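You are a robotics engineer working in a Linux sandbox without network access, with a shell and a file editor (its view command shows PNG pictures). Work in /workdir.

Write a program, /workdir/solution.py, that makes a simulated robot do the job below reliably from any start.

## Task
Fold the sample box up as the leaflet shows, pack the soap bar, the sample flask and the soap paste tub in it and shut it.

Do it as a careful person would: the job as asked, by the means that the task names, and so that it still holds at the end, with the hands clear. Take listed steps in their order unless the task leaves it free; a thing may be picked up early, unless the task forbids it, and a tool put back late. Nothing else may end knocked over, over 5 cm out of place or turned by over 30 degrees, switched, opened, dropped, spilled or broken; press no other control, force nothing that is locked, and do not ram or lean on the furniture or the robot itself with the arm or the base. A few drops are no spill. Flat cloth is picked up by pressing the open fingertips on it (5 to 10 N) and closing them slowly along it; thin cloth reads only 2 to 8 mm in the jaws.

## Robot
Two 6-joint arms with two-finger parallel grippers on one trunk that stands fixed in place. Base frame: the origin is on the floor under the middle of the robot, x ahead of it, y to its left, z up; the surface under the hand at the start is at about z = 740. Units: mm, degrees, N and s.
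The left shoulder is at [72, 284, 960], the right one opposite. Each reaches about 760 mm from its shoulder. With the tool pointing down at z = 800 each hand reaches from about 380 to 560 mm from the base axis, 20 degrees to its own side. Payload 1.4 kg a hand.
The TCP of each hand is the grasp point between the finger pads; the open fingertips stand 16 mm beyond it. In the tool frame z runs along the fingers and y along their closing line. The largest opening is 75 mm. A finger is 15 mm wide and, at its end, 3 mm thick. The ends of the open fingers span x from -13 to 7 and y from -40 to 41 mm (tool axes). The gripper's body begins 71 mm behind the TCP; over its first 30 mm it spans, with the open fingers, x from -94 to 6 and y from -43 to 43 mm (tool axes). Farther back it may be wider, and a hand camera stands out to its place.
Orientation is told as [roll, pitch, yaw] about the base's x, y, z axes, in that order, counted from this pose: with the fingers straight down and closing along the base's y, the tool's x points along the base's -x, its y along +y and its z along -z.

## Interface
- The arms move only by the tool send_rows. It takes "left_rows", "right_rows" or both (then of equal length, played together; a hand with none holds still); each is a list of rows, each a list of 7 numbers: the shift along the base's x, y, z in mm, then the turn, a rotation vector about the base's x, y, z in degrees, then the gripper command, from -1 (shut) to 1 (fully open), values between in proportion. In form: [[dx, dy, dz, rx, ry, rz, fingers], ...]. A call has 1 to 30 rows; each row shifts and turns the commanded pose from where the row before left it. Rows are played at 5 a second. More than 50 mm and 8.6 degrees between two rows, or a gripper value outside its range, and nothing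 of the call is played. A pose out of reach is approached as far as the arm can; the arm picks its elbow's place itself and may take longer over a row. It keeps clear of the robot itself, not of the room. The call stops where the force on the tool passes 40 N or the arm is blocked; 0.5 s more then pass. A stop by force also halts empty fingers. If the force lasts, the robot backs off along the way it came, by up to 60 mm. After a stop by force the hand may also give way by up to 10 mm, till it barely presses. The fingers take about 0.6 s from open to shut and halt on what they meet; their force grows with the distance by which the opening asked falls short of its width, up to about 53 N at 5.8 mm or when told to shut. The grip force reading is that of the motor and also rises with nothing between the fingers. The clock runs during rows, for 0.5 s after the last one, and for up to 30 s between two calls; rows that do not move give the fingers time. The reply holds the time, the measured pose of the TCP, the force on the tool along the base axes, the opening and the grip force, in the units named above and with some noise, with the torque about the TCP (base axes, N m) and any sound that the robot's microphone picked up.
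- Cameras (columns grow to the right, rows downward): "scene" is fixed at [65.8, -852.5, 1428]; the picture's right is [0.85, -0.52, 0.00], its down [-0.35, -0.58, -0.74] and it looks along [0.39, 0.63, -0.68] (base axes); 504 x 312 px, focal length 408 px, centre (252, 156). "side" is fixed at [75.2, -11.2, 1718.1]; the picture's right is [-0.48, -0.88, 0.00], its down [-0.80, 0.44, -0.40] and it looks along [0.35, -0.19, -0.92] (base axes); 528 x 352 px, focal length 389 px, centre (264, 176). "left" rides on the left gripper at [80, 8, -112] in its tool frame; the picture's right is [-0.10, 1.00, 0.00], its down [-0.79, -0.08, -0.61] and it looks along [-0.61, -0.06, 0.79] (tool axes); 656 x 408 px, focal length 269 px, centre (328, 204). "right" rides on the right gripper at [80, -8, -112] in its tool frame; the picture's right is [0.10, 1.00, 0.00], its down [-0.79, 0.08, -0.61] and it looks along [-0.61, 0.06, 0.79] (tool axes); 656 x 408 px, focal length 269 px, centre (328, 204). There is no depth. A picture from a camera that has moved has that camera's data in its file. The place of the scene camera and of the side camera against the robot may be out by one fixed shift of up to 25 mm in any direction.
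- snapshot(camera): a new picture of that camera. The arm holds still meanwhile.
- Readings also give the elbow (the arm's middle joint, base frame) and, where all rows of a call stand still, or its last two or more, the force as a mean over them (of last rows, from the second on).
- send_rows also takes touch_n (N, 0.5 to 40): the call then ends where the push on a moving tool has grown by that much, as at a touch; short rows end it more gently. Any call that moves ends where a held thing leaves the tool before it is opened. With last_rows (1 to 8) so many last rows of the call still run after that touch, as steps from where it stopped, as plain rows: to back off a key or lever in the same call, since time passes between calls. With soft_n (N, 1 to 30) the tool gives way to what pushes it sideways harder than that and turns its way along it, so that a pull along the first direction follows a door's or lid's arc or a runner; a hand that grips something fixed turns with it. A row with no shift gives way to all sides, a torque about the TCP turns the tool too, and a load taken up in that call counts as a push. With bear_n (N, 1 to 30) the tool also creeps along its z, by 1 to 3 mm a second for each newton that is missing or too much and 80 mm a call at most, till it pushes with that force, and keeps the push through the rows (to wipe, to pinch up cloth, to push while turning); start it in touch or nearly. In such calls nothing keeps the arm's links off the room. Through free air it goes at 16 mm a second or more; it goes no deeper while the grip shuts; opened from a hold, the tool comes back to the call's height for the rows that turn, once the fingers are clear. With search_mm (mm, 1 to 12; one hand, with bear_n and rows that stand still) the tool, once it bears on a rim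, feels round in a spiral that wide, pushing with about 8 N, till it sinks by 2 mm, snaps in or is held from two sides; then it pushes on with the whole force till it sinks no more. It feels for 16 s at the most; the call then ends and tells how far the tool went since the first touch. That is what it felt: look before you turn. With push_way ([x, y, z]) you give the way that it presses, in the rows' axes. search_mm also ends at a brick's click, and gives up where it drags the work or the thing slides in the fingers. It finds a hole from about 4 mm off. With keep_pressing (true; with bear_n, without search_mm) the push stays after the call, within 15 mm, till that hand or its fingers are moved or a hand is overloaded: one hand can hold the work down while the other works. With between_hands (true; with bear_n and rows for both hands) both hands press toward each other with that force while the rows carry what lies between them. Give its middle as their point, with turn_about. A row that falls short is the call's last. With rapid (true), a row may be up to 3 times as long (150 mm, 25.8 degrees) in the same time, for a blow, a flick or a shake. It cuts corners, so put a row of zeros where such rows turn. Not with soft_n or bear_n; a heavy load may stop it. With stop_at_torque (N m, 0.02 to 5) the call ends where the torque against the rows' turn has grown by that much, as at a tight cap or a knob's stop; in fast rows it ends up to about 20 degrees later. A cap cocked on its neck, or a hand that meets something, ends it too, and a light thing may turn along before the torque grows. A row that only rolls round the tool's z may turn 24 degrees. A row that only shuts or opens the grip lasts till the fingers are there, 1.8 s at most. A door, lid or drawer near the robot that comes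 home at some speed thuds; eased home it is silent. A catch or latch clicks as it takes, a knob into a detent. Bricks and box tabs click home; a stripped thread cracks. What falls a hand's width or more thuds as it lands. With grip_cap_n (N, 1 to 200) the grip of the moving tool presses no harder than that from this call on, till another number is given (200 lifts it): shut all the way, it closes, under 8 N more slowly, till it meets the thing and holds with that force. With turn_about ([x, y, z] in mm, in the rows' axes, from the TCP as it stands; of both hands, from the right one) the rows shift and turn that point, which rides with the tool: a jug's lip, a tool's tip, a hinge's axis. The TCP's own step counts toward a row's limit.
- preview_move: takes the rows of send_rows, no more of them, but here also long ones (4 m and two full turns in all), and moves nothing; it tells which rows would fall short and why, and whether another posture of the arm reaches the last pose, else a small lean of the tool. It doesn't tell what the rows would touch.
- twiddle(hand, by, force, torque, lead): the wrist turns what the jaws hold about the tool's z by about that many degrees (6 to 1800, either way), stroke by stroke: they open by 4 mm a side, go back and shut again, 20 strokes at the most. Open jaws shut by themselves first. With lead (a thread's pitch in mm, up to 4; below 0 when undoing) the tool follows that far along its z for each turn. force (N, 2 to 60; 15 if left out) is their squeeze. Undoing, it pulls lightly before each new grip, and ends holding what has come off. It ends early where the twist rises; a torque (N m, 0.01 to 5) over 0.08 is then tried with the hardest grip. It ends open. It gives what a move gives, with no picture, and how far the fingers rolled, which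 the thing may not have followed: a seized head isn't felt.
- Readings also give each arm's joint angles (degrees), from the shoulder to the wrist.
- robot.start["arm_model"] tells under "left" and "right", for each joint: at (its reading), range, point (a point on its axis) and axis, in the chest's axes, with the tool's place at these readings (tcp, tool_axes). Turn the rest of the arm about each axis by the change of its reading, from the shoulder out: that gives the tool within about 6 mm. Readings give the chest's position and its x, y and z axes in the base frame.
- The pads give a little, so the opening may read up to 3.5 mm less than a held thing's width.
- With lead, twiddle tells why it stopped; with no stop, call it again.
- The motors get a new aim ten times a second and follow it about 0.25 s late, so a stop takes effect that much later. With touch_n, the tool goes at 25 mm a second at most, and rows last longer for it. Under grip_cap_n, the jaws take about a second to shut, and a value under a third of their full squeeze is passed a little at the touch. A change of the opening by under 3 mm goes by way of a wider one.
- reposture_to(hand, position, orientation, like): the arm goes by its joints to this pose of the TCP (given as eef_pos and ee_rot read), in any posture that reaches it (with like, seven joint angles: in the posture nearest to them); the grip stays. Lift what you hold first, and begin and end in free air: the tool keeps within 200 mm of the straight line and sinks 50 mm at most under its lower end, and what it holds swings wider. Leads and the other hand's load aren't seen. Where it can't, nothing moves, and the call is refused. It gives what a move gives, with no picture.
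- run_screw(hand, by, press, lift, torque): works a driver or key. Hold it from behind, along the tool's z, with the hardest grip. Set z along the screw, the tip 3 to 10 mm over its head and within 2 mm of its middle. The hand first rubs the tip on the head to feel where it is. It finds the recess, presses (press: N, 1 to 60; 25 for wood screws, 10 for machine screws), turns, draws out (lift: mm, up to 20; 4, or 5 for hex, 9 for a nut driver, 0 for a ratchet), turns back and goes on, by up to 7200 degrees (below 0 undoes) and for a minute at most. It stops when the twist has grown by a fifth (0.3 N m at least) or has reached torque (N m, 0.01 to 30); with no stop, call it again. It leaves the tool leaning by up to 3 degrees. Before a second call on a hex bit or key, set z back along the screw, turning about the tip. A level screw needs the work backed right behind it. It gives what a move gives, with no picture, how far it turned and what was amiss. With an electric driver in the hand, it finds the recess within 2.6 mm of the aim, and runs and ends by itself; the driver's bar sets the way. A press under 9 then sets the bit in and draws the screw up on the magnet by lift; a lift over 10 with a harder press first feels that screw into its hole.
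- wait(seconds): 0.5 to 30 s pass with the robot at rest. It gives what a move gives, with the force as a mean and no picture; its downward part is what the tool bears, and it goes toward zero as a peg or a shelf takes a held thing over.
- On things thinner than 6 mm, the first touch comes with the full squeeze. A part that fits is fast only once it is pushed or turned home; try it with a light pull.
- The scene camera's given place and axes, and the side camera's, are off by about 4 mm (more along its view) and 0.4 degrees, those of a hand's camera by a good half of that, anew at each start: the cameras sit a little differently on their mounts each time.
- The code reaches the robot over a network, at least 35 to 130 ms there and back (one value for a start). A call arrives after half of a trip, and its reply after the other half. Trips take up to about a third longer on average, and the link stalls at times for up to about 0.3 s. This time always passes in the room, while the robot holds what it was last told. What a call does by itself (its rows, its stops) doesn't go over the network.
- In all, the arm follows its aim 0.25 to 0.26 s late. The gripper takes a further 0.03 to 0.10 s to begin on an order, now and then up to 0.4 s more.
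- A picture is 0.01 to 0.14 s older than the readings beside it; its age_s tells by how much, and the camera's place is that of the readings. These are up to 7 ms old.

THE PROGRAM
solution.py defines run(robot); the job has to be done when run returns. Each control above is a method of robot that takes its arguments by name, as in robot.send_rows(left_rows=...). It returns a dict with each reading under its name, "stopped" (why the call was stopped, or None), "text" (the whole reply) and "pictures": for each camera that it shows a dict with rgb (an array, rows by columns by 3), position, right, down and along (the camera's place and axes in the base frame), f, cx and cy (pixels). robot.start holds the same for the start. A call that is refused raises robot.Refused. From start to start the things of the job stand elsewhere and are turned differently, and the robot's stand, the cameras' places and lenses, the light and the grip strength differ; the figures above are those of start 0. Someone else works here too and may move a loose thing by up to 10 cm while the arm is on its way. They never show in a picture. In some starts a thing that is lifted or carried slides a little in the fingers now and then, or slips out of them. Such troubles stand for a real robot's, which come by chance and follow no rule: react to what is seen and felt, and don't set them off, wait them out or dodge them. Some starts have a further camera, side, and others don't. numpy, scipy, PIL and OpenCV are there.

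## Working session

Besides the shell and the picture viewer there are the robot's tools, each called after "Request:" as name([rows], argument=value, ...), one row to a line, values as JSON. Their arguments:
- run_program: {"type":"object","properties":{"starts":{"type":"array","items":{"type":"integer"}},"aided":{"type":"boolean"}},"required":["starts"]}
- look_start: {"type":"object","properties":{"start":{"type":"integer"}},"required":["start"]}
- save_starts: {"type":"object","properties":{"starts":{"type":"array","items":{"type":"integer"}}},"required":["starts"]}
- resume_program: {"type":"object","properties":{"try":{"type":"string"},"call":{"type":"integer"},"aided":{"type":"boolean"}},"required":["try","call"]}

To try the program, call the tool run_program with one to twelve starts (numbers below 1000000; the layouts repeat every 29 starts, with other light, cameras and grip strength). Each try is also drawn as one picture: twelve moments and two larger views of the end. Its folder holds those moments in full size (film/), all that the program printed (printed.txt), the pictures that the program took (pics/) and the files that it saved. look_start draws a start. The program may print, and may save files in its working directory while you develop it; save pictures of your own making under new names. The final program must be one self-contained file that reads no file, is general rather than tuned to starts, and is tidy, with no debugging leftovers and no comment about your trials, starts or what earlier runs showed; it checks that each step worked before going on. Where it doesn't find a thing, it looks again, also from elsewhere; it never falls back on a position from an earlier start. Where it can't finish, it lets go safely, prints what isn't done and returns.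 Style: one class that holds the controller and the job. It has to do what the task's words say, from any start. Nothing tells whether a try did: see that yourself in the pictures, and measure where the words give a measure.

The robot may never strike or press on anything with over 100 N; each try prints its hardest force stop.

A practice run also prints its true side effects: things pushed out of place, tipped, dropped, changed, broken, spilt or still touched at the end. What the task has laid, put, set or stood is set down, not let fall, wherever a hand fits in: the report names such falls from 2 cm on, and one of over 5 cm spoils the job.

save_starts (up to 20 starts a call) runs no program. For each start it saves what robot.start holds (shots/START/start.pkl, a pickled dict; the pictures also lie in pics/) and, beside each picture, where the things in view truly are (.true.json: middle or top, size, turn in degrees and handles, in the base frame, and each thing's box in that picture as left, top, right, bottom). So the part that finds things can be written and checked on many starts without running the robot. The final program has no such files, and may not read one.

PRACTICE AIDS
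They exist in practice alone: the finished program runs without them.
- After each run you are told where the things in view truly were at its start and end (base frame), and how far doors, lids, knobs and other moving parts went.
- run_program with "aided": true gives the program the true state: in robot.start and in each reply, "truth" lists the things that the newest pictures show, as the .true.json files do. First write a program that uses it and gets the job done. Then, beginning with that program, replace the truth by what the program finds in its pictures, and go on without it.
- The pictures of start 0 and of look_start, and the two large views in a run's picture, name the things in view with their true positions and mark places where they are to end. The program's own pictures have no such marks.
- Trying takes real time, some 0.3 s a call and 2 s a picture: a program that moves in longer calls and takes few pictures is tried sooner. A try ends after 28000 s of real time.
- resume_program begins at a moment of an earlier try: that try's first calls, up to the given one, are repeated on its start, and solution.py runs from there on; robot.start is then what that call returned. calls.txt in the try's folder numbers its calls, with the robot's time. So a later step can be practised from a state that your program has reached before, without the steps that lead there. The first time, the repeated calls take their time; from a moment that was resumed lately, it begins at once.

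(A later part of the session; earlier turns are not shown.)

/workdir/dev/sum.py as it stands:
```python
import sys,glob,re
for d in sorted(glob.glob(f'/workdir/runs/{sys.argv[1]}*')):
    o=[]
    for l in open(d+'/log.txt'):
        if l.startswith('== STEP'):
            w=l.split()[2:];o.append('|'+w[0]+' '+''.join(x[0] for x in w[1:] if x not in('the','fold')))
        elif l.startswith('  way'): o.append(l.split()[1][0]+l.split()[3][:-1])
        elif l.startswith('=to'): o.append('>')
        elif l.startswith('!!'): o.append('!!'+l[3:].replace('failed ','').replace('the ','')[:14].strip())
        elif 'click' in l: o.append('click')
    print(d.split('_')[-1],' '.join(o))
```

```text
truly, parts that move: sample box left front ear turns from 90 (shut) to 0 (open) degrees: -0 at the start, -6.1 to 150.7 on the way, 89.6 at the end; sample box back wall turns from 90 (shut) to 0 (open) degrees: -0 at the start, -1 to 90.5 on the way, 87.5 at the end; sample box left side turns from 90 (shut) to 0 (open) degrees: 0 at the start, 0 to 138.7 on the way, 89.6 at the end; sample box left back ear turns from 90 (shut) to 0 (open) degrees: 0 at the start, -6.3 to 149.6 on the way, 89.4 at the end; sample box front wall turns from 90 (shut) to 0 (open) degrees: -0 at the start, -0.2 to 90.9 on the way, 89.5 at the end; sample box right side turns from 90 (shut) to 0 (open) degrees: 0 at the start, 0 to 140.2 on the way, 89.4 at the end; sample box right back ear turns from 90 (shut) to 0 (open) degrees: 0 at the start, -8.8 to 148.7 on the way, 89.4 at the end; sample box wall top turns from 90 (shut) to 0 (open) degrees: -0 at the start, -0.9 to 85.7 on the way, 83.1 at the end
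Could not crease the inner wall: the card slipped out of the fingers
Could not fold the left lid wing up: the card slipped out of the fingers
Could not fold the lid flap in: the card slipped out of the fingers
The box is folded, packed and shut.

start 54: the program ran to its end; ended at 3075 s after 1200 calls; force stops 0; side effects: none; picture: runs/094_start54/film.png
truly, at the start (base frame, mm): sample box middle [343.0, 123.0, 741.0], turned 61.0 degrees; soap bar middle [539.0, -21.0, 751.0], turned 101.0 degrees; sample box inside top [341.0, 124.0, 743.0], turned 61.0 degrees; sample flask middle [592.0, -128.0, 750.0], turned 33.0 degrees; soap paste tub middle [706.0, 205.0, 750.0], turned -121.0 degrees; sample box right back ear middle [306.0, 276.0, 741.0], turned to 0.0 degrees (shut 90.0, open 0.0); sample box right side middle [398.0, 225.0, 741.0], turned to 0.0 degrees (shut 90.0, open 0.0); sample box back wall middle [250.0, 174.0, 741.0], turned to -0.0 degrees (shut 90.0, open 0.0); sample box right lid wing middle [209.0, 317.0, 741.0], turned to 0.0 degrees (shut 90.0, open 0.0); sample box lid middle [161.0, 222.0, 741.0], turned to -0.0 degrees (shut 90.0, open 0.0); box folding leaflet middle [509.0, 385.0, 873.0], turned -45.0 degrees; sample box left side middle [287.0, 21.0, 741.0], turned to 0.0 degrees (shut 90.0, open 0.0); sample box right front ear middle [493.0, 173.0, 741.0], turned to -0.0 degrees (shut 90.0, open 0.0); sample box left front ear middle [382.0, -30.0, 741.0], turned to -0.0 degrees (shut 90.0, open 0.0); sample box front wall middle [436.0, 72.0, 741.0], turned to -0.0 degrees (shut 90.0, open 0.0); sample box left back ear middle [194.0, 72.0, 741.0], turned to 0.0 degrees (shut 90.0, open 0.0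)
truly, at the end (base frame, mm): sample box middle [357.0, 166.0, 741.0], turned -165.0 degrees; soap bar middle [315.0, 174.0, 754.0], turned -167.0 degrees; sample box inside top [357.0, 164.0, 743.0], turned -165.0 degrees; sample flask middle [369.0, 119.0, 753.0], turned 15.0 degrees; soap paste tub middle [387.0, 202.0, 753.0], turned 170.0 degrees; sample box wall top middle [336.0, 242.0, 791.0], turned to 81.2 degrees (shut 90.0, open 0.0); sample box lid flap middle [381.0, 78.0, 933.0], turned to 81.9 degrees (shut 90.0, open 0.0); box folding leaflet middle [484.0, 390.0, 873.0], turned -49.0 degrees; sample box front wall middle [335.0, 245.0, 766.0], turned to 89.5 degrees (shut 90.0, open 0.0); sample box inner wall middle [337.0, 238.0, 767.0], turned to 97.9 degrees (shut 90.0, open 0.0); sample box right front ear middle [275.0, 225.0, 767.0], turned to 89.6 degrees (shut 90.0, open 0.0); sample box left front ear middle [396.0, 258.0, 766.0], turned to 89.6 degrees (shut 90.0, open 0.0); sample box right lid wing middle [298.0, 52.0, 857.0], turned to 91.6 degrees (shut 90.0, open 0.0); sample box right side middle [268.0, 141.0, 766.0], turned to 88.8 degrees (shut 90.0, open 0.0); sample box left lid wing middle [463.0, 97.0, 857.0], turned to 98.8 degrees (shut 90.0, open 0.0); sample box lid middle [386.0, 57.0, 854.0], turned to 43.5 degrees (shut 90.0, open 0.0)
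truly, parts that move: sample box right back ear turns from 90 (shut) to 0 (open) degrees: 0 at the start, -5.4 to 149.2 on the way, 89 at the end; sample box right side turns from 90 (shut) to 0 (open) degrees: 0 at the start, 0 to 138.2 on the way, 88.8 at the end; sample box back wall turns from 90 (shut) to 0 (open) degrees: -0 at the start, -1.3 to 90.5 on the way, 47.8 at the end; sample box right lid wing turns from 90 (shut) to 0 (open) degrees: 0 at the start, 0 to 156.2 on the way, 91.6 at the end; sample box lid turns from 90 (shut) to 0 (open) degrees: -0 at the start, -1.6 to 75.1 on the way, 43.5 at the end; sample box left side turns from 90 (shut) to 0 (open) degrees: 0 at the start, 0 to 138.5 on the way, 89.1 at the end; sample box right front ear turns from 90 (shut) to 0 (open) degrees: -0 at the start, -5.2 to 148.8 on the way, 89.6 at the end; sample box left front ear turns from 90 (shut) to 0 (open) degrees: -0 at the start, -5.7 to 151.1 on the way, 89.6 at the end
Could not fold the right front ear in: the box is not where it was
Could not fold the right front ear in: the box is not where it was
Could not fold the left back ear in: the arm was stopped on its way
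Could not fold the left back ear in: the arm was stopped on its way
Could not fold the left lid wing up: the card slipped out of the fingers
Could not fold the lid flap in: the card slipped out of the fingers

start 31: the program ran to its end; ended at 2784 s after 1024 calls; force stops 2, the hardest at 43 N; side effects: none; picture: runs/094_start31/film.png
truly, at the start (base frame, mm): sample box middle [228.0, 268.0, 741.0], turned 85.0 degrees; soap bar middle [538.0, 206.0, 751.0], turned 174.0 degrees; sample box inside top [227.0, 269.0, 743.0], turned 85.0 degrees; sample flask middle [524.0, 420.0, 750.0], turned 126.0 degrees; soap paste tub middle [660.0, 253.0, 750.0], turned 60.0 degrees; sample box right side middle [239.0, 384.0, 741.0], turned to 0.0 degrees (shut 90.0, open 0.0); sample box front wall middle [334.0, 259.0, 741.0], turned to -0.0 degrees (shut 90.0, open 0.0); sample box right front ear middle [346.0, 374.0, 741.0], turned to -0.0 degrees (shut 90.0, open 0.0); sample box wall top middle [362.0, 256.0, 741.0], turned to -0.0 degrees (shut 90.0, open 0.0); sample box back wall middle [122.0, 278.0, 741.0], turned to -0.0 degrees (shut 90.0, open 0.0); sample box right back ear middle [134.0, 394.0, 741.0], turned to 0.0 degrees (shut 90.0, open 0.0); sample box left front ear middle [325.0, 143.0, 741.0], turned to -0.0 degrees (shut 90.0, open 0.0); sample box inner wall middle [389.0, 254.0, 741.0], turned to -0.0 degrees (shut 90.0, open 0.0); sample box left side middle [218.0, 153.0, 741.0], turned to 0.0 degrees (shut 90.0, open 0.0); sample box left back ear middle [112.0, 163.0, 741.0], turned to 0.0 degrees (shut 90.0, open 0.0); box folding leaflet middle [254.0, 585.0, 873.0], turned 0.0 degrees
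truly, at the end (base frame, mm): sample box middle [372.0, 268.0, 741.0], turned 173.0 degrees; soap bar middle [588.0, 199.0, 751.0], turned 135.0 degrees; sample box inside top [371.0, 266.0, 743.0], turned 173.0 degrees; sample flask middle [351.0, 226.0, 753.0], turned 173.0 degrees; soap paste tub middle [660.0, 253.0, 750.0], turned 60.0 degrees; sample box wall top middle [381.0, 346.0, 791.0], turned to 82.5 degrees (shut 90.0, open 0.0); sample box right front ear middle [319.0, 353.0, 766.0], turned to 89.6 degrees (shut 90.0, open 0.0); sample box right side middle [281.0, 279.0, 766.0], turned to 89.4 degrees (shut 90.0, open 0.0); sample box inner wall middle [381.0, 342.0, 767.0], turned to 96.6 degrees (shut 90.0, open 0.0); sample box front wall middle [382.0, 349.0, 766.0], turned to 89.5 degrees (shut 90.0, open 0.0); sample box right back ear middle [298.0, 197.0, 766.0], turned to 88.8 degrees (shut 90.0, open 0.0); box folding leaflet middle [254.0, 585.0, 873.0], turned 0.0 degrees; sample box left front ear middle [443.0, 338.0, 767.0], turned to 89.6 degrees (shut 90.0, open 0.0); sample box left side middle [463.0, 256.0, 766.0], turned to 89.0 degrees (shut 90.0, open 0.0); sample box left back ear middle [426.0, 181.0, 766.0], turned to 88.3 degrees (shut 90.0, open 0.0); sample box right lid wing middle [263.0, 85.0, 799.0], turned to 94.0 degrees (shut 90.0, open 0.0)
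truly, parts that move: sample box right side turns from 90 (shut) to 0 (open) degrees: 0 at the start, 0 to 140.3 on the way, 89.4 at the end; sample box front wall turns from 90 (shut) to 0 (open) degrees: -0 at the start, -0.7 to 90.6 on the way, 89.5 at the end; sample box right front ear turns from 90 (shut) to 0 (open) degrees: -0 at the start, -8.6 to 150.5 on the way, 89.6 at the end; sample box wall top turns from 90 (shut) to 0 (open) degrees: -0 at the start, -0.6 to 84.7 on the way, 82.5 at the end; sample box back wall turns from 90 (shut) to 0 (open) degrees: -0 at the start, -1.3 to 18.4 on the way, 7 at the end; sample box right back ear turns from 90 (shut) to 0 (open) degrees: 0 at the start, -8.8 to 150.5 on the way, 88.8 at the end; sample box left front ear turns from 90 (shut) to 0 (open) degrees: -0 at the start, -6.7 to 149.6 on the way, 89.6 at the end; sample box inner wall turns from 90 (shut) to 0 (open) degrees: -0 at the start, -0 to 125.8 on the way, 96.6 at the end
Could not crease the inner wall: the card slipped out of the fingers
Could not crease the inner wall: the card slipped out of the fingers

start 41: the program ran to its end; ended at 2935 s after 1195 calls; force stops 1, the hardest at 40 N; side effects: none; picture: runs/094_start41/film.png
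truly, at the start (base frame, mm): sample box middle [282.0, 277.0, 741.0], turned 76.0 degrees; soap bar middle [559.0, 212.0, 751.0], turned 133.0 degrees; sample box inside top [280.0, 278.0, 743.0], turned 76.0 degrees; sample flask middle [501.0, 527.0, 750.0], turned 113.0 degrees; soap paste tub middle [553.0, 344.0, 750.0], turned -155.0 degrees; sample box right side middle [310.0, 390.0, 741.0], turned to 0.0 degrees (shut 90.0, open 0.0); sample box right back ear middle [208.0, 416.0, 741.0], turned to 0.0 degrees (shut 90.0, open 0.0); sample box back wall middle [179.0, 303.0, 741.0], turned to -0.0 degrees (shut 90.0, open 0.0); sample box left side middle [254.0, 165.0, 741.0], turned to 0.0 degrees (shut 90.0, open 0.0); sample box right front ear middle [414.0, 364.0, 741.0], turned to -0.0 degrees (shut 90.0, open 0.0); sample box left front ear middle [358.0, 139.0, 741.0], turned to -0.0 degrees (shut 90.0, open 0.0); sample box front wall middle [385.0, 252.0, 741.0], turned to -0.0 degrees (shut 90.0, open 0.0); box folding leaflet middle [230.0, 584.0, 873.0], turned 2.0 degrees; sample box wall top middle [412.0, 245.0, 741.0], turned to -0.0 degrees (shut 90.0, open 0.0); sample box right lid wing middle [103.0, 431.0, 741.0], turned to 0.0 degrees (shut 90.0, open 0.0); sample box lid middle [81.0, 328.0, 741.0], turned to 0.0 degrees (shut 90.0, open 0.0)
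truly, at the end (base frame, mm): sample box middle [403.0, 264.0, 741.0], turned 162.0 degrees; soap bar middle [628.0, 212.0, 751.0], turned 164.0 degrees; sample box inside top [402.0, 262.0, 743.0], turned 162.0 degrees; sample flask middle [501.0, 527.0, 750.0], turned 113.0 degrees; soap paste tub middle [614.0, 516.0, 750.0], turned -49.0 degrees; sample box right side middle [315.0, 292.0, 766.0], turned to 89.0 degrees (shut 90.0, open 0.0); sample box wall top middle [427.0, 338.0, 791.0], turned to 83.1 degrees (shut 90.0, open 0.0); sample box right front ear middle [367.0, 357.0, 767.0], turned to 89.6 degrees (shut 90.0, open 0.0); sample box right back ear middle [317.0, 207.0, 766.0], turned to 86.2 degrees (shut 90.0, open 0.0); sample box inner wall middle [426.0, 335.0, 767.0], turned to 96.0 degrees (shut 90.0, open 0.0); sample box front wall middle [428.0, 341.0, 766.0], turned to 89.4 degrees (shut 90.0, open 0.0); box folding leaflet middle [230.0, 584.0, 873.0], turned 2.0 degrees; sample box right lid wing middle [259.0, 101.0, 799.0], turned to 89.9 degrees (shut 90.0, open 0.0); sample box left front ear middle [486.0, 319.0, 767.0], turned to 89.6 degrees (shut 90.0, open 0.0); sample box back wall middle [371.0, 164.0, 749.0], turned to 18.6 degrees (shut 90.0, open 0.0); sample box left back ear middle [440.0, 169.0, 767.0], turned to 89.2 degrees (shut 90.0, open 0.0)
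truly, parts that move: sample box right side turns from 90 (shut) to 0 (open) degrees: 0 at the start, 0 to 138.5 on the way, 89 at the end; sample box right back ear turns from 90 (shut) to 0 (open) degrees: 0 at the start, -6 to 149.1 on the way, 86.2 at the end; sample box back wall turns from 90 (shut) to 0 (open) degrees: -0 at the start, -2.3 to 50.7 on the way, 18.6 at the end; sample box left side turns from 90 (shut) to 0 (open) degrees: 0 at the start, 0 to 137.9 on the way, 88.8 at the end; sample box right front ear turns from 90 (shut) to 0 (open) degrees: -0 at the start, -5.8 to 148.8 on the way, 89.6 at the end; sample box left front ear turns from 90 (shut) to 0 (open) degrees: -0 at the start, -4.8 to 150.2 on the way, 89.6 at the end; sample box front wall turns from 90 (shut) to 0 (open) degrees: -0 at the start, -0.5 to 90.7 on the way, 89.4 at the end; sample box wall top turns from 90 (shut) to 0 (open) degrees: -0 at the start, -4.6 to 84.8 on the way, 83.1 at the end
Could not fold the left front ear in: the arm could not press there
Could not fold the left back ear in: the arm was stopped on its way
Could not crease the inner wall: the card slipped out of the fingers
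Could not crease the inner wall: the card slipped out of the fingers
Could not fold the right lid wing up: the card slipped out of the fingers

start 52: the program ran to its end; ended at 2965 s after 1238 calls; force stops 1, the hardest at 40 N; side effects: none; picture: runs/094_start52/film.png
truly, at the start (base frame, mm): sample box middle [260.0, 277.0, 741.0], turned 83.0 degrees; soap bar middle [607.0, 234.0, 751.0], turned -36.0 degrees; sample box inside top [259.0, 277.0, 743.0], turned 83.0 degrees; sample flask middle [651.0, 339.0, 750.0], turned -8.0 degrees; soap paste tub middle [580.0, 485.0, 750.0], turned -58.0 degrees; box folding leaflet middle [230.0, 583.0, 873.0], turned 1.0 degrees; sample box right side middle [275.0, 392.0, 741.0], turned to 0.0 degrees (shut 90.0, open 0.0); sample box right front ear middle [381.0, 379.0, 741.0], turned to -0.0 degrees (shut 90.0, open 0.0); sample box left side middle [246.0, 161.0, 741.0], turned to 0.0 degrees (shut 90.0, open 0.0); sample box left front ear middle [353.0, 148.0, 741.0], turned to -0.0 degrees (shut 90.0, open 0.0); sample box right back ear middle [170.0, 405.0, 741.0], turned to 0.0 degrees (shut 90.0, open 0.0); sample box front wall middle [366.0, 264.0, 741.0], turned to -0.0 degrees (shut 90.0, open 0.0); sample box left back ear middle [141.0, 174.0, 741.0], turned to 0.0 degrees (shut 90.0, open 0.0); sample box wall top middle [394.0, 260.0, 741.0], turned to -0.0 degrees (shut 90.0, open 0.0); sample box inner wall middle [421.0, 257.0, 741.0], turned to 0.0 degrees (shut 90.0, open 0.0); sample box back wall middle [155.0, 290.0, 741.0], turned to -0.0 degrees (shut 90.0, open 0.0)
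truly, at the end (base frame, mm): sample box middle [240.0, 274.0, 741.0], turned -68.0 degrees; soap bar middle [444.0, 204.0, 751.0], turned -135.0 degrees; sample box inside top [242.0, 275.0, 743.0], turned -68.0 degrees; sample flask middle [292.0, 275.0, 753.0], turned -64.0 degrees; soap paste tub middle [580.0, 485.0, 750.0], turned -58.0 degrees; sample box left lid wing middle [382.0, 425.0, 816.0], turned to 92.8 degrees (shut 90.0, open 0.0); sample box lid flap middle [486.0, 374.0, 852.0], turned to 54.3 degrees (shut 90.0, open 0.0); sample box lid middle [420.0, 347.0, 798.0], turned to -0.6 degrees (shut 90.0, open 0.0); sample box left back ear middle [289.0, 364.0, 766.0], turned to 88.2 degrees (shut 90.0, open 0.0); sample box right lid wing middle [447.0, 265.0, 816.0], turned to 92.8 degrees (shut 90.0, open 0.0); sample box left side middle [206.0, 359.0, 766.0], turned to 89.5 degrees (shut 90.0, open 0.0); sample box back wall middle [336.0, 313.0, 753.0], turned to 27.0 degrees (shut 90.0, open 0.0); sample box right back ear middle [338.0, 244.0, 767.0], turned to 87.6 degrees (shut 90.0, open 0.0); sample box wall top middle [167.0, 245.0, 791.0], turned to 83.7 degrees (shut 90.0, open 0.0); sample box right side middle [274.0, 189.0, 766.0], turned to 88.9 degrees (shut 90.0, open 0.0); sample box inner wall middle [171.0, 246.0, 767.0], turned to 95.4 degrees (shut 90.0, open 0.0)
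truly, parts that move: sample box right side turns from 90 (shut) to 0 (open) degrees: 0 at the start, 0 to 138.7 on the way, 88.9 at the end; sample box right front ear turns from 90 (shut) to 0 (open) degrees: -0 at the start, -7 to 150 on the way, 89.6 at the end; sample box left side turns from 90 (shut) to 0 (open) degrees: 0 at the start, 0 to 137.8 on the way, 89.5 at the end; sample box left front ear turns from 90 (shut) to 0 (open) degrees: -0 at the start, -4.6 to 150.4 on the way, 89.6 at the end; sample box right back ear turns from 90 (shut) to 0 (open) degrees: 0 at the start, -6.2 to 148.6 on the way, 87.6 at the end; sample box front wall turns from 90 (shut) to 0 (open) degrees: -0 at the start, -0.5 to 90.6 on the way, 89.4 at the end; sample box left back ear turns from 90 (shut) to 0 (open) degrees: 0 at the start, -4.8 to 149.9 on the way, 88.2 at the end; sample box wall top turns from 90 (shut) to 0 (open) degrees: -0 at the start, -1.7 to 85.9 on the way, 83.7 at the end
Could not fold the right front ear in: the box is not where it was
Could not crease the inner wall: the card slipped out of the fingers
Could not crease the inner wall: the card slipped out of the fingers
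Could not fold the left lid wing up: the card slipped out of the fingers
Could not fold the lid flap in: the card slipped out of the fingers
Could not fold the lid flap in: the card slipped out of the fingers
Could not fold the lid flap in: the card slipped out of the fingers

start 40: the program ran to its end; ended at 2307 s after 898 calls; force stops 0; side effects: none; picture: runs/094_start40/film.png
truly, at the start (base frame, mm): sample box middle [385.0, 187.0, 741.0], turned 29.0 degrees; soap bar middle [667.0, -128.0, 751.0], turned -40.0 degrees; sample box inside top [384.0, 189.0, 743.0], turned 29.0 degrees; sample flask middle [722.0, 85.0, 750.0], turned -8.0 degrees; soap paste tub middle [532.0, -83.0, 750.0], turned -89.0 degrees; sample box left side middle [283.0, 131.0, 741.0], turned to 0.0 degrees (shut 90.0, open 0.0); sample box left back ear middle [232.0, 224.0, 741.0], turned to 0.0 degrees (shut 90.0, open 0.0); sample box back wall middle [334.0, 280.0, 741.0], turned to -0.0 degrees (shut 90.0, open 0.0); sample box left front ear middle [335.0, 37.0, 741.0], turned to -0.0 degrees (shut 90.0, open 0.0); sample box left lid wing middle [190.0, 320.0, 741.0], turned to 0.0 degrees (shut 90.0, open 0.0); sample box front wall middle [436.0, 94.0, 741.0], turned to -0.0 degrees (shut 90.0, open 0.0); sample box lid middle [285.0, 369.0, 741.0], turned to 0.0 degrees (shut 90.0, open 0.0); sample box wall top middle [450.0, 70.0, 741.0], turned to -0.0 degrees (shut 90.0, open 0.0); sample box right side middle [487.0, 244.0, 741.0], turned to 0.0 degrees (shut 90.0, open 0.0); sample box right back ear middle [435.0, 336.0, 741.0], turned to 0.0 degrees (shut 90.0, open 0.0); sample box inner wall middle [463.0, 46.0, 741.0],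 turned to 0.0 degrees (shut 90.0, open 0.0)
truly, at the end (base frame, mm): sample box middle [432.0, 162.0, 741.0], turned 34.0 degrees; soap bar middle [411.0, 125.0, 754.0], turned 34.0 degrees; sample box inside top [431.0, 163.0, 743.0], turned 34.0 degrees; sample flask middle [403.0, 198.0, 753.0], turned 34.0 degrees; soap paste tub middle [477.0, 168.0, 753.0], turned -115.0 degrees; sample box back wall middle [386.0, 230.0, 766.0], turned to 87.6 degrees (shut 90.0, open 0.0); sample box left back ear middle [335.0, 191.0, 766.0], turned to 89.4 degrees (shut 90.0, open 0.0); sample box right back ear middle [441.0, 262.0, 766.0], turned to 89.4 degrees (shut 90.0, open 0.0); sample box lid middle [428.0, 167.0, 788.0], turned to 94.5 degrees (shut 90.0, open 0.0); sample box left lid wing middle [359.0, 118.0, 769.0], turned to 97.3 degrees (shut 90.0, open 0.0); sample box left side middle [356.0, 110.0, 766.0], turned to 89.6 degrees (shut 90.0, open 0.0); box folding leaflet middle [583.0, 392.0, 873.0], turned -47.0 degrees; sample box right lid wing middle [501.0, 214.0, 769.0], turned to 92.3 degrees (shut 90.0, open 0.0); sample box right side middle [508.0, 213.0, 766.0], turned to 89.6 degrees (shut 90.0, open 0.0); sample box wall top middle [476.0, 97.0, 791.0], turned to 86.1 degrees (shut 90.0, open 0.0); sample box lid flap middle [471.0, 103.0, 765.0], turned to 85.2 degrees (shut 90.0, open 0.0)
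truly, parts that move: sample box left side turns from 90 (shut) to 0 (open) degrees: 0 at the start, 0 to 140 on the way, 89.6 at the end; sample box left back ear turns from 90 (shut) to 0 (open) degrees: 0 at the start, -8.2 to 150 on the way, 89.4 at the end; sample box back wall turns from 90 (shut) to 0 (open) degrees: -0 at the start, -1 to 90.5 on the way, 87.6 at the end; sample box left front ear turns from 90 (shut) to 0 (open) degrees: -0 at the start, -7.9 to 150.3 on the way, 89.6 at the end; sample box left lid wing turns from 90 (shut) to 0 (open) degrees: 0 at the start, 0 to 165.8 on the way, 97.3 at the end; sample box front wall turns from 90 (shut) to 0 (open) degrees: -0 at the start, -0.6 to 90.6 on the way, 89.4 at the end; sample box lid turns from 90 (shut) to 0 (open) degrees: 0 at the start, -3.4 to 94.5 on the way, 94.5 at the end; sample box wall top turns from 90 (shut) to 0 (open) degrees: -0 at the start, -1.1 to 89.2 on the way, 86.1 at the end
Could not fold the lid flap in: the card slipped out of the fingers
The box is folded, packed and shut.

start 43: the program ran to its end; ended at 2939 s after 1218 calls; force stops 1, the hardest at 40 N; side effects: none; picture: runs/094_start43/film.png
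truly, at the start (base frame, mm): sample box middle [397.0, 96.0, 741.0], turned 54.0 degrees; soap bar middle [620.0, -12.0, 751.0], turned 51.0 degrees; sample box inside top [395.0, 97.0, 743.0], turned 54.0 degrees; sample flask middle [715.0, 77.0, 750.0], turned -21.0 degrees; soap paste tub middle [570.0, -130.0, 750.0], turned 12.0 degrees; sample box back wall middle [311.0, 159.0, 741.0], turned to -0.0 degrees (shut 90.0, open 0.0); sample box right back ear middle [381.0, 252.0, 741.0], turned to 0.0 degrees (shut 90.0, open 0.0); sample box lid middle [230.0, 219.0, 741.0], turned to 0.0 degrees (shut 90.0, open 0.0); sample box right lid wing middle [290.0, 306.0, 741.0], turned to 0.0 degrees (shut 90.0, open 0.0); sample box right side middle [466.0, 190.0, 741.0], turned to 0.0 degrees (shut 90.0, open 0.0); sample box left front ear middle [414.0, -61.0, 741.0], turned to -0.0 degrees (shut 90.0, open 0.0); sample box left side middle [328.0, 3.0, 741.0], turned to 0.0 degrees (shut 90.0, open 0.0); sample box left back ear middle [243.0, 66.0, 741.0], turned to 0.0 degrees (shut 90.0, open 0.0); sample box left lid wing middle [165.0, 136.0, 741.0], turned to 0.0 degrees (shut 90.0, open 0.0); box folding leaflet middle [555.0, 352.0, 873.0], turned -45.0 degrees; sample box lid flap middle [152.0, 276.0, 741.0], turned to 0.0 degrees (shut 90.0, open 0.0)
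truly, at the end (base frame, mm): sample box middle [411.0, 202.0, 741.0], turned 179.0 degrees; soap bar middle [362.0, 227.0, 754.0], turned -4.0 degrees; sample box inside top [411.0, 200.0, 743.0], turned 179.0 degrees; sample flask middle [387.0, 152.0, 753.0], turned -2.0 degrees; soap paste tub middle [443.0, 219.0, 753.0], turned 72.0 degrees; sample box lid flap middle [409.0, 115.0, 933.0], turned to 81.7 degrees (shut 90.0, open 0.0); sample box right lid wing middle [322.0, 112.0, 857.0], turned to 88.9 degrees (shut 90.0, open 0.0); sample box wall top middle [412.0, 281.0, 791.0], turned to 85.4 degrees (shut 90.0, open 0.0); sample box right front ear middle [350.0, 282.0, 765.0], turned to 89.6 degrees (shut 90.0, open 0.0); sample box right side middle [320.0, 204.0, 766.0], turned to 91.1 degrees (shut 90.0, open 0.0); sample box front wall middle [412.0, 284.0, 766.0], turned to 89.4 degrees (shut 90.0, open 0.0); sample box inner wall middle [412.0, 277.0, 767.0], turned to 93.8 degrees (shut 90.0, open 0.0); sample box lid middle [409.0, 92.0, 855.0], turned to 43.6 degrees (shut 90.0, open 0.0); sample box left front ear middle [474.0, 280.0, 766.0], turned to 89.6 degrees (shut 90.0, open 0.0); box folding leaflet middle [562.0, 362.0, 873.0], turned -45.0 degrees; sample box right back ear middle [346.0, 125.0, 765.0], turned to 89.4 degrees (shut 90.0, open 0.0)
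truly, parts that move: sample box back wall turns from 90 (shut) to 0 (open) degrees: -0 at the start, -1 to 90.5 on the way, 48.8 at the end; sample box right back ear turns from 90 (shut) to 0 (open) degrees: 0 at the start, -7.3 to 149.8 on the way, 89.4 at the end; sample box lid turns from 90 (shut) to 0 (open) degrees: 0 at the start, -2.8 to 75.3 on the way, 43.6 at the end; sample box right lid wing turns from 90 (shut) to 0 (open) degrees: 0 at the start, 0 to 156.7 on the way, 88.9 at the end; sample box right side turns from 90 (shut) to 0 (open) degrees: 0 at the start, 0 to 139.6 on the way, 91.1 at the end; sample box left front ear turns from 90 (shut) to 0 (open) degrees: -0 at the start, -6.7 to 150.3 on the way, 89.6 at the end; sample box left side turns from 90 (shut) to 0 (open) degrees: 0 at the start, 0 to 139.3 on the way, 91 at the end; sample box left back ear turns from 90 (shut) to 0 (open) degrees: 0 at the start, -6.8 to 150.9 on the way, 89.8 at the end

start 49: the program ran to its end; ended at 2493 s after 1007 calls; force stops 0; side effects: none; picture: runs/094_start49/film.png
truly, at the start (base frame, mm): sample box middle [405.0, 155.0, 741.0], turned 71.0 degrees; soap bar middle [593.0, -159.0, 751.0], turned -111.0 degrees; sample box inside top [403.0, 156.0, 743.0], turned 71.0 degrees; sample flask middle [698.0, 40.0, 750.0], turned -50.0 degrees; soap paste tub middle [633.0, -55.0, 750.0], turned 77.0 degrees; sample box back wall middle [304.0, 189.0, 741.0], turned to -0.0 degrees (shut 90.0, open 0.0); sample box left back ear middle [268.0, 79.0, 741.0], turned to 0.0 degrees (shut 90.0, open 0.0); sample box left side middle [368.0, 45.0, 741.0], turned to 0.0 degrees (shut 90.0, open 0.0); sample box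 lid middle [209.0, 221.0, 741.0], turned to -0.0 degrees (shut 90.0, open 0.0); sample box left lid wing middle [172.0, 122.0, 741.0], turned to 0.0 degrees (shut 90.0, open 0.0); sample box right back ear middle [342.0, 299.0, 741.0], turned to 0.0 degrees (shut 90.0, open 0.0); sample box right side middle [442.0, 265.0, 741.0], turned to 0.0 degrees (shut 90.0, open 0.0); sample box right lid wing middle [239.0, 323.0, 741.0], turned to 0.0 degrees (shut 90.0, open 0.0); sample box front wall middle [506.0, 121.0, 741.0], turned to -0.0 degrees (shut 90.0, open 0.0); sample box lid flap middle [117.0, 252.0, 741.0], turned to 0.0 degrees (shut 90.0, open 0.0); sample box left front ear middle [470.0, 11.0, 741.0], turned to -0.0 degrees (shut 90.0, open 0.0)
truly, at the end (base frame, mm): sample box middle [417.0, 207.0, 741.0], turned -163.0 degrees; soap bar middle [383.0, 217.0, 754.0], turned -164.0 degrees; sample box inside top [418.0, 205.0, 743.0], turned -163.0 degrees; sample flask middle [427.0, 166.0, 753.0], turned 17.0 degrees; soap paste tub middle [449.0, 240.0, 753.0], turned -114.0 degrees; sample box wall top middle [394.0, 282.0, 791.0], turned to 88.4 degrees (shut 90.0, open 0.0); sample box right front ear middle [335.0, 264.0, 766.0], turned to 89.6 degrees (shut 90.0, open 0.0); sample box front wall middle [393.0, 285.0, 766.0], turned to 89.4 degrees (shut 90.0, open 0.0); sample box inner wall middle [395.0, 278.0, 767.0], turned to 90.8 degrees (shut 90.0, open 0.0); sample box lid flap middle [397.0, 274.0, 766.0], turned to 85.5 degrees (shut 90.0, open 0.0); sample box lid middle [419.0, 200.0, 788.0], turned to 94.2 degrees (shut 90.0, open 0.0); sample box right lid wing middle [336.0, 177.0, 769.0], turned to 92.6 degrees (shut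 90.0, open 0.0); sample box right side middle [329.0, 180.0, 766.0], turned to 89.5 degrees (shut 90.0, open 0.0); sample box left front ear middle [454.0, 300.0, 766.0], turned to 89.6 degrees (shut 90.0, open 0.0); box folding leaflet middle [570.0, 402.0, 873.0], turned -45.0 degrees; sample box right back ear middle [379.0, 113.0, 766.0], turned to 89.4 degrees (shut 90.0, open 0.0)
truly, parts that move: sample box back wall turns from 90 (shut) to 0 (open) degrees: -0 at the start, -1.4 to 90.5 on the way, 87.5 at the end; sample box left back ear turns from 90 (shut) to 0 (open) degrees: 0 at the start, -7 to 149.5 on the way, 89.4 at the end; sample box left side turns from 90 (shut) to 0 (open) degrees: 0 at the start, 0 to 139.4 on the way, 89.5 at the end; sample box lid turns from 90 (shut) to 0 (open) degrees: -0 at the start, -1 to 94.2 on the way, 94.2 at the end; sample box left lid wing turns from 90 (shut) to 0 (open) degrees: 0 at the start, 0 to 155.3 on the way, 90.3 at the end; sample box right back ear turns from 90 (shut) to 0 (open) degrees: 0 at the start, -7.7 to 145.2 on the way, 89.4 at the end; sample box right side turns from 90 (shut) to 0 (open) degrees: 0 at the start, 0 to 139.7 on the way, 89.5 at the end; sample box right lid wing turns from 90 (shut) to 0 (open) degrees: 0 at the start, 0 to 158.3 on the way, 92.6 at the end
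Could not fold the right back ear in: the box is not where it was
Could not fold the lid flap in: the card slipped out of the fingers
The box is folded, packed and shut.

start 55: the program ran to its end; ended at 2635 s after 1112 calls; force stops 2, the hardest at 40 N; side effects: none; picture: runs/094_start55/film.png
truly, at the start (base frame, mm): sample box middle [284.0, 326.0, 741.0], turned 96.0 degrees; soap bar middle [577.0, 224.0, 751.0], turned -131.0 degrees; sample box inside top [282.0, 325.0, 743.0], turned 96.0 degrees; sample flask middle [563.0, 330.0, 750.0], turned 17.0 degrees; soap paste tub middle [576.0, 433.0, 750.0], turned -101.0 degrees; sample box right side middle [273.0, 441.0, 741.0], turned to 0.0 degrees (shut 90.0, open 0.0); box folding leaflet middle [235.0, 591.0, 873.0], turned 0.0 degrees; sample box front wall middle [390.0, 336.0, 741.0], turned to -0.0 degrees (shut 90.0, open 0.0); sample box right front ear middle [379.0, 452.0, 741.0], turned to -0.0 degrees (shut 90.0, open 0.0); sample box wall top middle [417.0, 339.0, 741.0], turned to -0.0 degrees (shut 90.0, open 0.0); sample box back wall middle [178.0, 315.0, 741.0], turned to -0.0 degrees (shut 90.0, open 0.0); sample box left side middle [295.0, 210.0, 741.0], turned to 0.0 degrees (shut 90.0, open 0.0); sample box right back ear middle [167.0, 431.0, 741.0], turned to 0.0 degrees (shut 90.0, open 0.0); sample box left back ear middle [190.0, 200.0, 741.0], turned to 0.0 degrees (shut 90.0, open 0.0); sample box inner wall middle [445.0, 341.0, 741.0], turned to 0.0 degrees (shut 90.0, open 0.0); sample box left front ear middle [402.0, 221.0, 741.0], turned to -0.0 degrees (shut 90.0, open 0.0)
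truly, at the end (base frame, mm): sample box middle [386.0, 282.0, 741.0], turned 170.0 degrees; soap bar middle [352.0, 305.0, 754.0], turned 170.0 degrees; sample box inside top [386.0, 280.0, 743.0], turned 170.0 degrees; sample flask middle [358.0, 239.0, 753.0], turned -9.0 degrees; soap paste tub middle [426.0, 296.0, 753.0], turned -78.0 degrees; sample box wall top middle [400.0, 359.0, 791.0], turned to 82.5 degrees (shut 90.0, open 0.0); sample box right lid wing middle [300.0, 293.0, 769.0], turned to 91.0 degrees (shut 90.0, open 0.0); sample box right side middle [296.0, 298.0, 766.0], turned to 89.6 degrees (shut 90.0, open 0.0); sample box lid middle [385.0, 275.0, 788.0], turned to 94.4 degrees (shut 90.0, open 0.0); sample box right front ear middle [339.0, 370.0, 766.0], turned to 89.6 degrees (shut 90.0, open 0.0); sample box inner wall middle [400.0, 356.0, 767.0], turned to 96.6 degrees (shut 90.0, open 0.0); sample box lid flap middle [399.0, 351.0, 765.0], turned to 85.3 degrees (shut 90.0, open 0.0); sample box front wall middle [401.0, 363.0, 766.0], turned to 89.5 degrees (shut 90.0, open 0.0); sample box right back ear middle [309.0, 216.0, 766.0], turned to 89.5 degrees (shut 90.0, open 0.0); sample box back wall middle [372.0, 201.0, 766.0], turned to 87.6 degrees (shut 90.0, open 0.0); box folding leaflet middle [235.0, 591.0, 873.0], turned 0.0 degrees
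truly, parts that move: sample box right side turns from 90 (shut) to 0 (open) degrees: 0 at the start, 0 to 137.6 on the way, 89.6 at the end; sample box front wall turns from 90 (shut) to 0 (open) degrees: -0 at the start, -0.3 to 90.7 on the way, 89.5 at the end; sample box right front ear turns from 90 (shut) to 0 (open) degrees: -0 at the start, -4.3 to 149.4 on the way, 89.6 at the end; sample box wall top turns from 90 (shut) to 0 (open) degrees: -0 at the start, -2 to 85 on the way, 82.5 at the end; sample box back wall turns from 90 (shut) to 0 (open) degrees: -0 at the start, -1.3 to 90.5 on the way, 87.6 at the end; sample box left side turns from 90 (shut) to 0 (open) degrees: 0 at the start, 0 to 138.9 on the way, 89.6 at the end; sample box right back ear turns from 90 (shut) to 0 (open) degrees: 0 at the start, -4.5 to 149.6 on the way, 89.5 at the end; sample box left back ear turns from 90 (shut) to 0 (open) degrees: 0 at the start, -6.6 to 149.6 on the way, 89.6 at the end
Could not fold the right side up: the card slipped out of the fingers
The box is folded, packed and shut.

start 44: the program ran to its end; ended at 2775 s after 1073 calls; force stops 0; side effects: none; picture: runs/094_start44/film.png
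truly, at the start (base frame, mm): sample box middle [307.0, 124.0, 741.0], turned 42.0 degrees; soap bar middle [463.0, -77.0, 751.0], turned 13.0 degrees; sample box inside top [306.0, 125.0, 743.0], turned 42.0 degrees; sample flask middle [592.0, -172.0, 750.0], turned -105.0 degrees; soap paste tub middle [636.0, 44.0, 750.0], turned -42.0 degrees; sample box right side middle [394.0, 201.0, 741.0], turned to 0.0 degrees (shut 90.0, open 0.0); sample box right back ear middle [323.0, 280.0, 741.0], turned to 0.0 degrees (shut 90.0, open 0.0); sample box back wall middle [236.0, 203.0, 741.0], turned to -0.0 degrees (shut 90.0, open 0.0); sample box right front ear middle [465.0, 120.0, 741.0], turned to -0.0 degrees (shut 90.0, open 0.0); sample box front wall middle [378.0, 44.0, 741.0], turned to -0.0 degrees (shut 90.0, open 0.0); sample box right lid wing middle [246.0, 351.0, 741.0], turned to 0.0 degrees (shut 90.0, open 0.0); box folding leaflet middle [513.0, 393.0, 873.0], turned -45.0 degrees; sample box wall top middle [396.0, 23.0, 741.0], turned to -0.0 degrees (shut 90.0, open 0.0); sample box lid middle [169.0, 278.0, 741.0], turned to 0.0 degrees (shut 90.0, open 0.0); sample box left side middle [220.0, 46.0, 741.0], turned to -0.0 degrees (shut 90.0, open 0.0); sample box left back ear middle [150.0, 126.0, 741.0], turned to 0.0 degrees (shut 90.0, open 0.0)
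truly, at the end (base frame, mm): sample box middle [410.0, 173.0, 741.0], turned 159.0 degrees; soap bar middle [446.0, 177.0, 754.0], turned -21.0 degrees; sample box inside top [410.0, 171.0, 743.0], turned 159.0 degrees; sample flask middle [394.0, 127.0, 753.0], turned -19.0 degrees; soap paste tub middle [378.0, 207.0, 753.0], turned -7.0 degrees; sample box right front ear middle [380.0, 268.0, 766.0], turned to 89.6 degrees (shut 90.0, open 0.0); sample box wall top middle [438.0, 246.0, 791.0], turned to 83.6 degrees (shut 90.0, open 0.0); sample box right lid wing middle [329.0, 199.0, 770.0], turned to 93.9 degrees (shut 90.0, open 0.0); sample box right side middle [325.0, 206.0, 766.0], turned to 89.4 degrees (shut 90.0, open 0.0); box folding leaflet middle [518.0, 398.0, 873.0], turned -43.0 degrees; sample box inner wall middle [437.0, 243.0, 767.0], turned to 95.5 degrees (shut 90.0, open 0.0); sample box front wall middle [440.0, 249.0, 766.0], turned to 89.4 degrees (shut 90.0, open 0.0); sample box lid flap middle [436.0, 238.0, 767.0], turned to 86.1 degrees (shut 90.0, open 0.0); sample box lid middle [408.0, 166.0, 789.0], turned to 93.6 degrees (shut 90.0, open 0.0); sample box right back ear middle [322.0, 122.0, 766.0], turned to 89.5 degrees (shut 90.0, open 0.0); sample box left front ear middle [497.0, 224.0, 766.0], turned to 89.6 degrees (shut 90.0, open 0.0)
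truly, parts that move: sample box right side turns from 90 (shut) to 0 (open) degrees: 0 at the start, 0 to 138.7 on the way, 89.4 at the end; sample box right back ear turns from 90 (shut) to 0 (open) degrees: 0 at the start, -6.3 to 149.6 on the way, 89.5 at the end; sample box back wall turns from 90 (shut) to 0 (open) degrees: -0 at the start, -1.5 to 90.5 on the way, 87.5 at the end; sample box right front ear turns from 90 (shut) to 0 (open) degrees: -0 at the start, -6.1 to 148.2 on the way, 89.6 at the end; sample box front wall turns from 90 (shut) to 0 (open) degrees: -0 at the start, -0.9 to 90.6 on the way, 89.4 at the end; sample box right lid wing turns from 90 (shut) to 0 (open) degrees: 0 at the start, 0 to 159.8 on the way, 93.9 at the end; sample box wall top turns from 90 (shut) to 0 (open) degrees: -0 at the start, -2.2 to 86.3 on the way, 83.6 at the end; sample box lid turns from 90 (shut) to 0 (open) degrees: 0 at the start, -1 to 93.6 on the way, 93.6 at the end
Could not crease the inner wall: the card slipped out of the fingers
Could not crease the inner wall: it is not where it was
The box is folded, packed and shut.
```

```bash
cd /workdir; python3 dev/sum.py 094; tail -qn1 runs/094_*/log.txt
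```

```text
start31 |1 rsu l1.4 |2 lsu > l1.8 |3 lfei > r3.4 l0.6 |4 lfei |5 lfei > r1.5 l-0.0 |6 rfei |7 rfei > l1.7 r1.0 |8 lbei |9 lbei > r2.9 l1.2 |10 rbei l0.5 > l2.7 r1.6 |11 rbei > l3.3 r3.0 !!leeway right 1 |12 ciw > l3.0 !!card slipped o |13 ciw l2.9 !!card slipped o |14 rfwo > l5.2 r2.8 click |15 llwu > l2.3 !!vision obs 27s |16 llwi > !!vision obs 23s l2.2 !!vision obs 8s |17 rlwu l0.3 > !!vision obs 11s r4.2 !!vision obs 7s |18 rlwi > l2.6 |19 lfi > l0.8 |20 bwu > l5.4 r4.6 |21 psf l0.8
start32 |1 rsu l1.7 |2 lsu l2.1 |3 lfei > r0.7 l0.0 |4 lfei |5 rfei > r2.2 l0.0 |6 rfei |7 lbei |8 rbei |9 ciw > l2.3 !!card slipped o |10 ciw > l2.2 |11 rfwo > r3.9 l1.3 click |12 llwu l3.0 |13 llwi l1.7 |14 rlwu l1.8 |15 rlwi l1.7 |16 lfi l0.6 |17 bwu l2.6 r2.5 |18 psf l1.4 |19 psb l0.5 |20 pspt r1.1 |21 pspt l0.3 |22 sl > l3.4 r2.2 !!leeway right - !!leeway right - !!leeway right - !!leeway right - !!leeway right - !!leeway right - !!leeway right - !!leeway right - !!leeway right - !!leeway right - |23 sl l4.1 r2.9 !!leeway right - !!leeway right - !!leeway right - !!leeway right - !!leeway right - !!leeway right - !!leeway right - !!leeway right - !!leeway right - |24 bwu l2.0 r1.9 !!box is not whe |25 bwu l3.0 r2.5 |26 psf l16.6 |27 bwu l2.1 r2.0 |28 psf l15.1 |29 psf l13.0 !!it is not wher |30 psb l1.6 |31 psf l3.1
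start38 |1 rsu l0.6 !!card slipped o |2 rsu l0.2 |3 lsu l2.5 |4 lfei |5 rfei |6 rfei |7 lbei |8 lbei |9 lbei > r3.0 l0.3 |10 rbei |11 ciw l6.4 l4.6 r9.4 > l2.2 |12 rfwo l2.6 r2.3 click |13 llwu > r2.3 |14 llwi r2.5 |15 rlwu > r1.0 |16 rlwi r1.8 |17 lfi > r2.6 |18 bwu > > > r5.2 l4.2 |19 psf l5.4 |20 psf l0.8 |21 psb l1.9 |22 pspt > |23 pspt r9.4 !!leeway right 2 |24 pspt !!no arm can get |25 pspt !!no arm can get |26 pspt !!no arm can get
start40 |1 lsu l0.6 |2 rsu l0.7 |3 lfei |4 rfei |5 rfei |6 lbei |7 lbei |8 rbei |9 ciw > r3.4 |10 rfwo > l5.1 r3.4 click |11 llwu > r1.4 |12 llwi r2.1 |13 rlwu > r0.9 |14 rlwi r0.7 |15 lfi > l2.2 !!card slipped o !!leeway left 1 |16 lfi l2.0 |17 bwu > l5.9 r2.6 |18 psf l6.1 |19 psf l0.2 |20 psb r6.1 |21 psb l2.0 |22 pspt l3.4 |23 sl l2.8 r1.0 !!vision obs 8s
start41 |1 rsu l1.4 |2 lsu > l1.2 |3 lfei > l2.9 r1.9 !!arm could not |4 lfei |5 lfei > r2.9 l-0.2 |6 rfei |7 lsu > l1.2 |8 rfei |9 rfei > l3.2 r2.8 |10 lbei > r4.4 l0.8 !!arm was stoppe |11 lbei l0.3 > > r4.0 l-0.0 |12 lbei > r3.4 l0.5 |13 rbei |14 rbei > l3.9 r1.1 |15 ciw > l2.4 !!card slipped o |16 ciw l2.8 !!card slipped o |17 rfwo > l3.7 r3.1 click |18 llwu > l2.1 |19 llwi l2.3 |20 rlwu l0.9 > r4.0 !!card slipped o |21 rlwu > > > r5.5 |22 rlwi > l2.1 |23 lfi l1.6 > l3.0 |24 bwu > l5.9 r4.9
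start43 |1 lsu l2.0 |2 rsu l2.1 |3 lfei |4 rfei |5 rfei |6 lbei |7 lbei > r2.2 l0.5 |8 rbei |9 rbei > r2.3 l0.5 |10 ciw > r2.5 |11 rfwo r1.9 > l3.3 r0.7 click |12 llwu > r1.4 |13 llwi r1.4 |14 rlwu > r1.4 |15 rlwi r1.9 |16 lfi > r2.6 |17 bwu l3.8 r1.7 |18 psf l5.3 |19 psf l5.2 |20 psf l1.0 |21 psb r3.4 |22 psb r1.8 |23 pspt r3.3 |24 sl r1.8 l0.0 !!vision obs 9s |25 sl r2.3 l0.4 !!vision obs 10s |26 pspt l6.6 !!vision obs 5s |27 pspt l0.6 !!vision obs 3s |28 sl r1.4 l0.0 !!vision obs 15s
start44 |1 rsu l0.2 |2 lsu > l1.6 |3 lfei |4 rfei |5 rfei |6 rfei > l2.9 r1.6 |7 lbei > l2.3 r2.1 |8 lbei |9 rbei |10 ciw > l2.5 !!card slipped o |11 ciw r-0.8 !!it is not wher |12 ciw l2.0 > l1.4 |13 rfwo > l3.3 r2.1 click |14 llwu > r1.0 |15 llwi r1.7 |16 rlwu > > r3.0 |17 rlwi > r0.3 |18 lfi > l2.0 |19 bwu > l5.2 r1.1 |20 psf r1.8 |21 psb r0.7 |22 psb l0.3 |23 pspt l3.8 |24 pspt l-0.2 |25 sl r1.4 l0.4 !!vision obs 8s
start48 |1 rsu l0.9 |2 lsu l1.9 |3 lfei |4 rfei |5 rfei |6 lbei |7 lbei |8 rbei |9 ciw > r2.1 !!card slipped o |10 ciw r2.6 |11 rfwo > l5.0 r0.8 click |12 llwu > r3.1 !!card slipped o |13 llwu > r1.1 |14 llwi r2.4 |15 rlwu > r1.4 |16 rlwi r1.4 |17 lfi > l3.6 !!card slipped o |18 lfi > r2.1 |19 bwu > l3.4 r2.5 |20 psf l10.2 |21 psf l0.0 |22 psb r2.9 |23 psb l2.3 |24 psb l3.0 |25 pspt r2.2 |26 pspt l1.7 |27 sl r3.7 l0.0
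start49 |1 lsu l1.8 |2 rsu l2.1 |3 lfei |4 lfei |5 rfei |6 rfei |7 lbei |8 rbei |9 rbei > l3.5 r1.4 !!box is not whe |10 rbei > l3.7 r0.6 |11 ciw > r3.4 |12 rfwo > l6.0 r2.7 click |13 llwu > r2.3 |14 llwi r2.3 |15 rlwu > r1.4 |16 rlwi r1.9 |17 lfi > r2.4 !!card slipped o |18 lfi r1.9 |19 bwu l3.8 r2.2 |20 psf l6.9 |21 psf l0.9 |22 psb r3.3 |23 psb r2.6 |24 pspt r4.9 |25 pspt l2.3 |26 pspt l2.7 |27 sl r2.4 l0.1
start52 |1 rsu l2.3 |2 lsu > l1.6 |3 lfei > r3.5 l0.5 |4 lfei |5 lfei > r1.3 l-0.2 |6 rfei !!box is not whe |7 rfei |8 rfei |9 rfei > l3.0 r2.3 |10 lbei > r2.3 l0.5 |11 lbei l1.1 > r3.4 l1.3 |12 rbei |13 rbei > l4.1 r2.7 |14 ciw > l2.0 !!card slipped o |15 ciw l2.0 !!card slipped o |16 ciw l1.7 |17 rfwo l0.2 > l4.1 r2.8 click |18 llwu > > l3.9 !!card slipped o |19 llwu > l1.3 |20 llwi l2.0 |21 rlwu > l1.0 |22 rlwi l0.9 |23 lfi l2.4 !!card slipped o |24 lfi l2.0 !!card slipped o |25 lfi l1.4 !!card slipped o |26 lfi l1.6 |27 bwu > l4.0 r2.4 |28 psf l2.6 |29 psf l0.3 |30 psb l6.1
start54 |1 rsu l0.5 |2 lsu l1.0 |3 lfei |4 rfei |5 rfei !!box is not whe |6 rfei !!box is not whe |7 rfei |8 lbei > r3.1 l1.0 |9 lbei r0.4 > r4.1 l3.0 !!arm was stoppe |10 lbei !!arm was stoppe |11 lbei > r4.1 l3.5 |12 rbei |13 rbei > l1.4 r-0.0 |14 ciw > l1.9 > !!vision obs 6s l1.2 !!vision obs 9s |15 rfwo > !!vision obs 6s l4.0 r2.9 click |16 llwu > r0.8 !!card slipped o |17 llwu r0.3 |18 llwi r0.9 |19 rlwu > r1.7 |20 rlwi r2.3 |21 lfi > r2.4 !!card slipped o |22 lfi r2.8 |23 bwu > > > l4.9 r3.2 |24 psf r0.9 |25 psb l0.8 |26 pspt l2.8 |27 pspt l0.2 |28 sl > r1.8 l0.1
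start55 |1 lsu l1.0 |2 rsu l1.4 !!card slipped o |3 rsu l1.1 |4 lfei > r3.6 l0.6 |5 lfei |6 lfei > r2.2 l-0.2 |7 rfei |8 rfei l-0.1 > l5.9 r3.3 |9 lbei !!leeway right 2 |10 lbei |11 rbei |12 rbei l0.4 > l3.3 r2.2 |13 ciw > l2.0 |14 rfwo > l3.7 r3.1 click |15 llwu > l2.1 |16 llwi l2.6 |17 rlwu l0.4 > r3.5 |18 rlwi l1.9 > > l1.3 |19 lfi l1.5 |20 bwu > l4.1 r3.6 |21 psf l2.7 |22 psb l0.5 |23 pspt l0.3 |24 sl r3.8 l1.0 !!vision obs 8s
END began 54 real 3584 cpu 560
END began 27 real 3573 cpu 393
END began 52 real 3530 cpu 506
END began 26 real 2859 cpu 280
END began 51 real 3650 cpu 473
END began 85 real 3566 cpu 317
END began 86 real 3393 cpu 381
END began 88 real 3347 cpu 395
END began 27 real 3109 cpu 284
END began 27 real 3606 cpu 350
END began 81 real 3743 cpu 411
END began 52 real 3268 cpu 346
```

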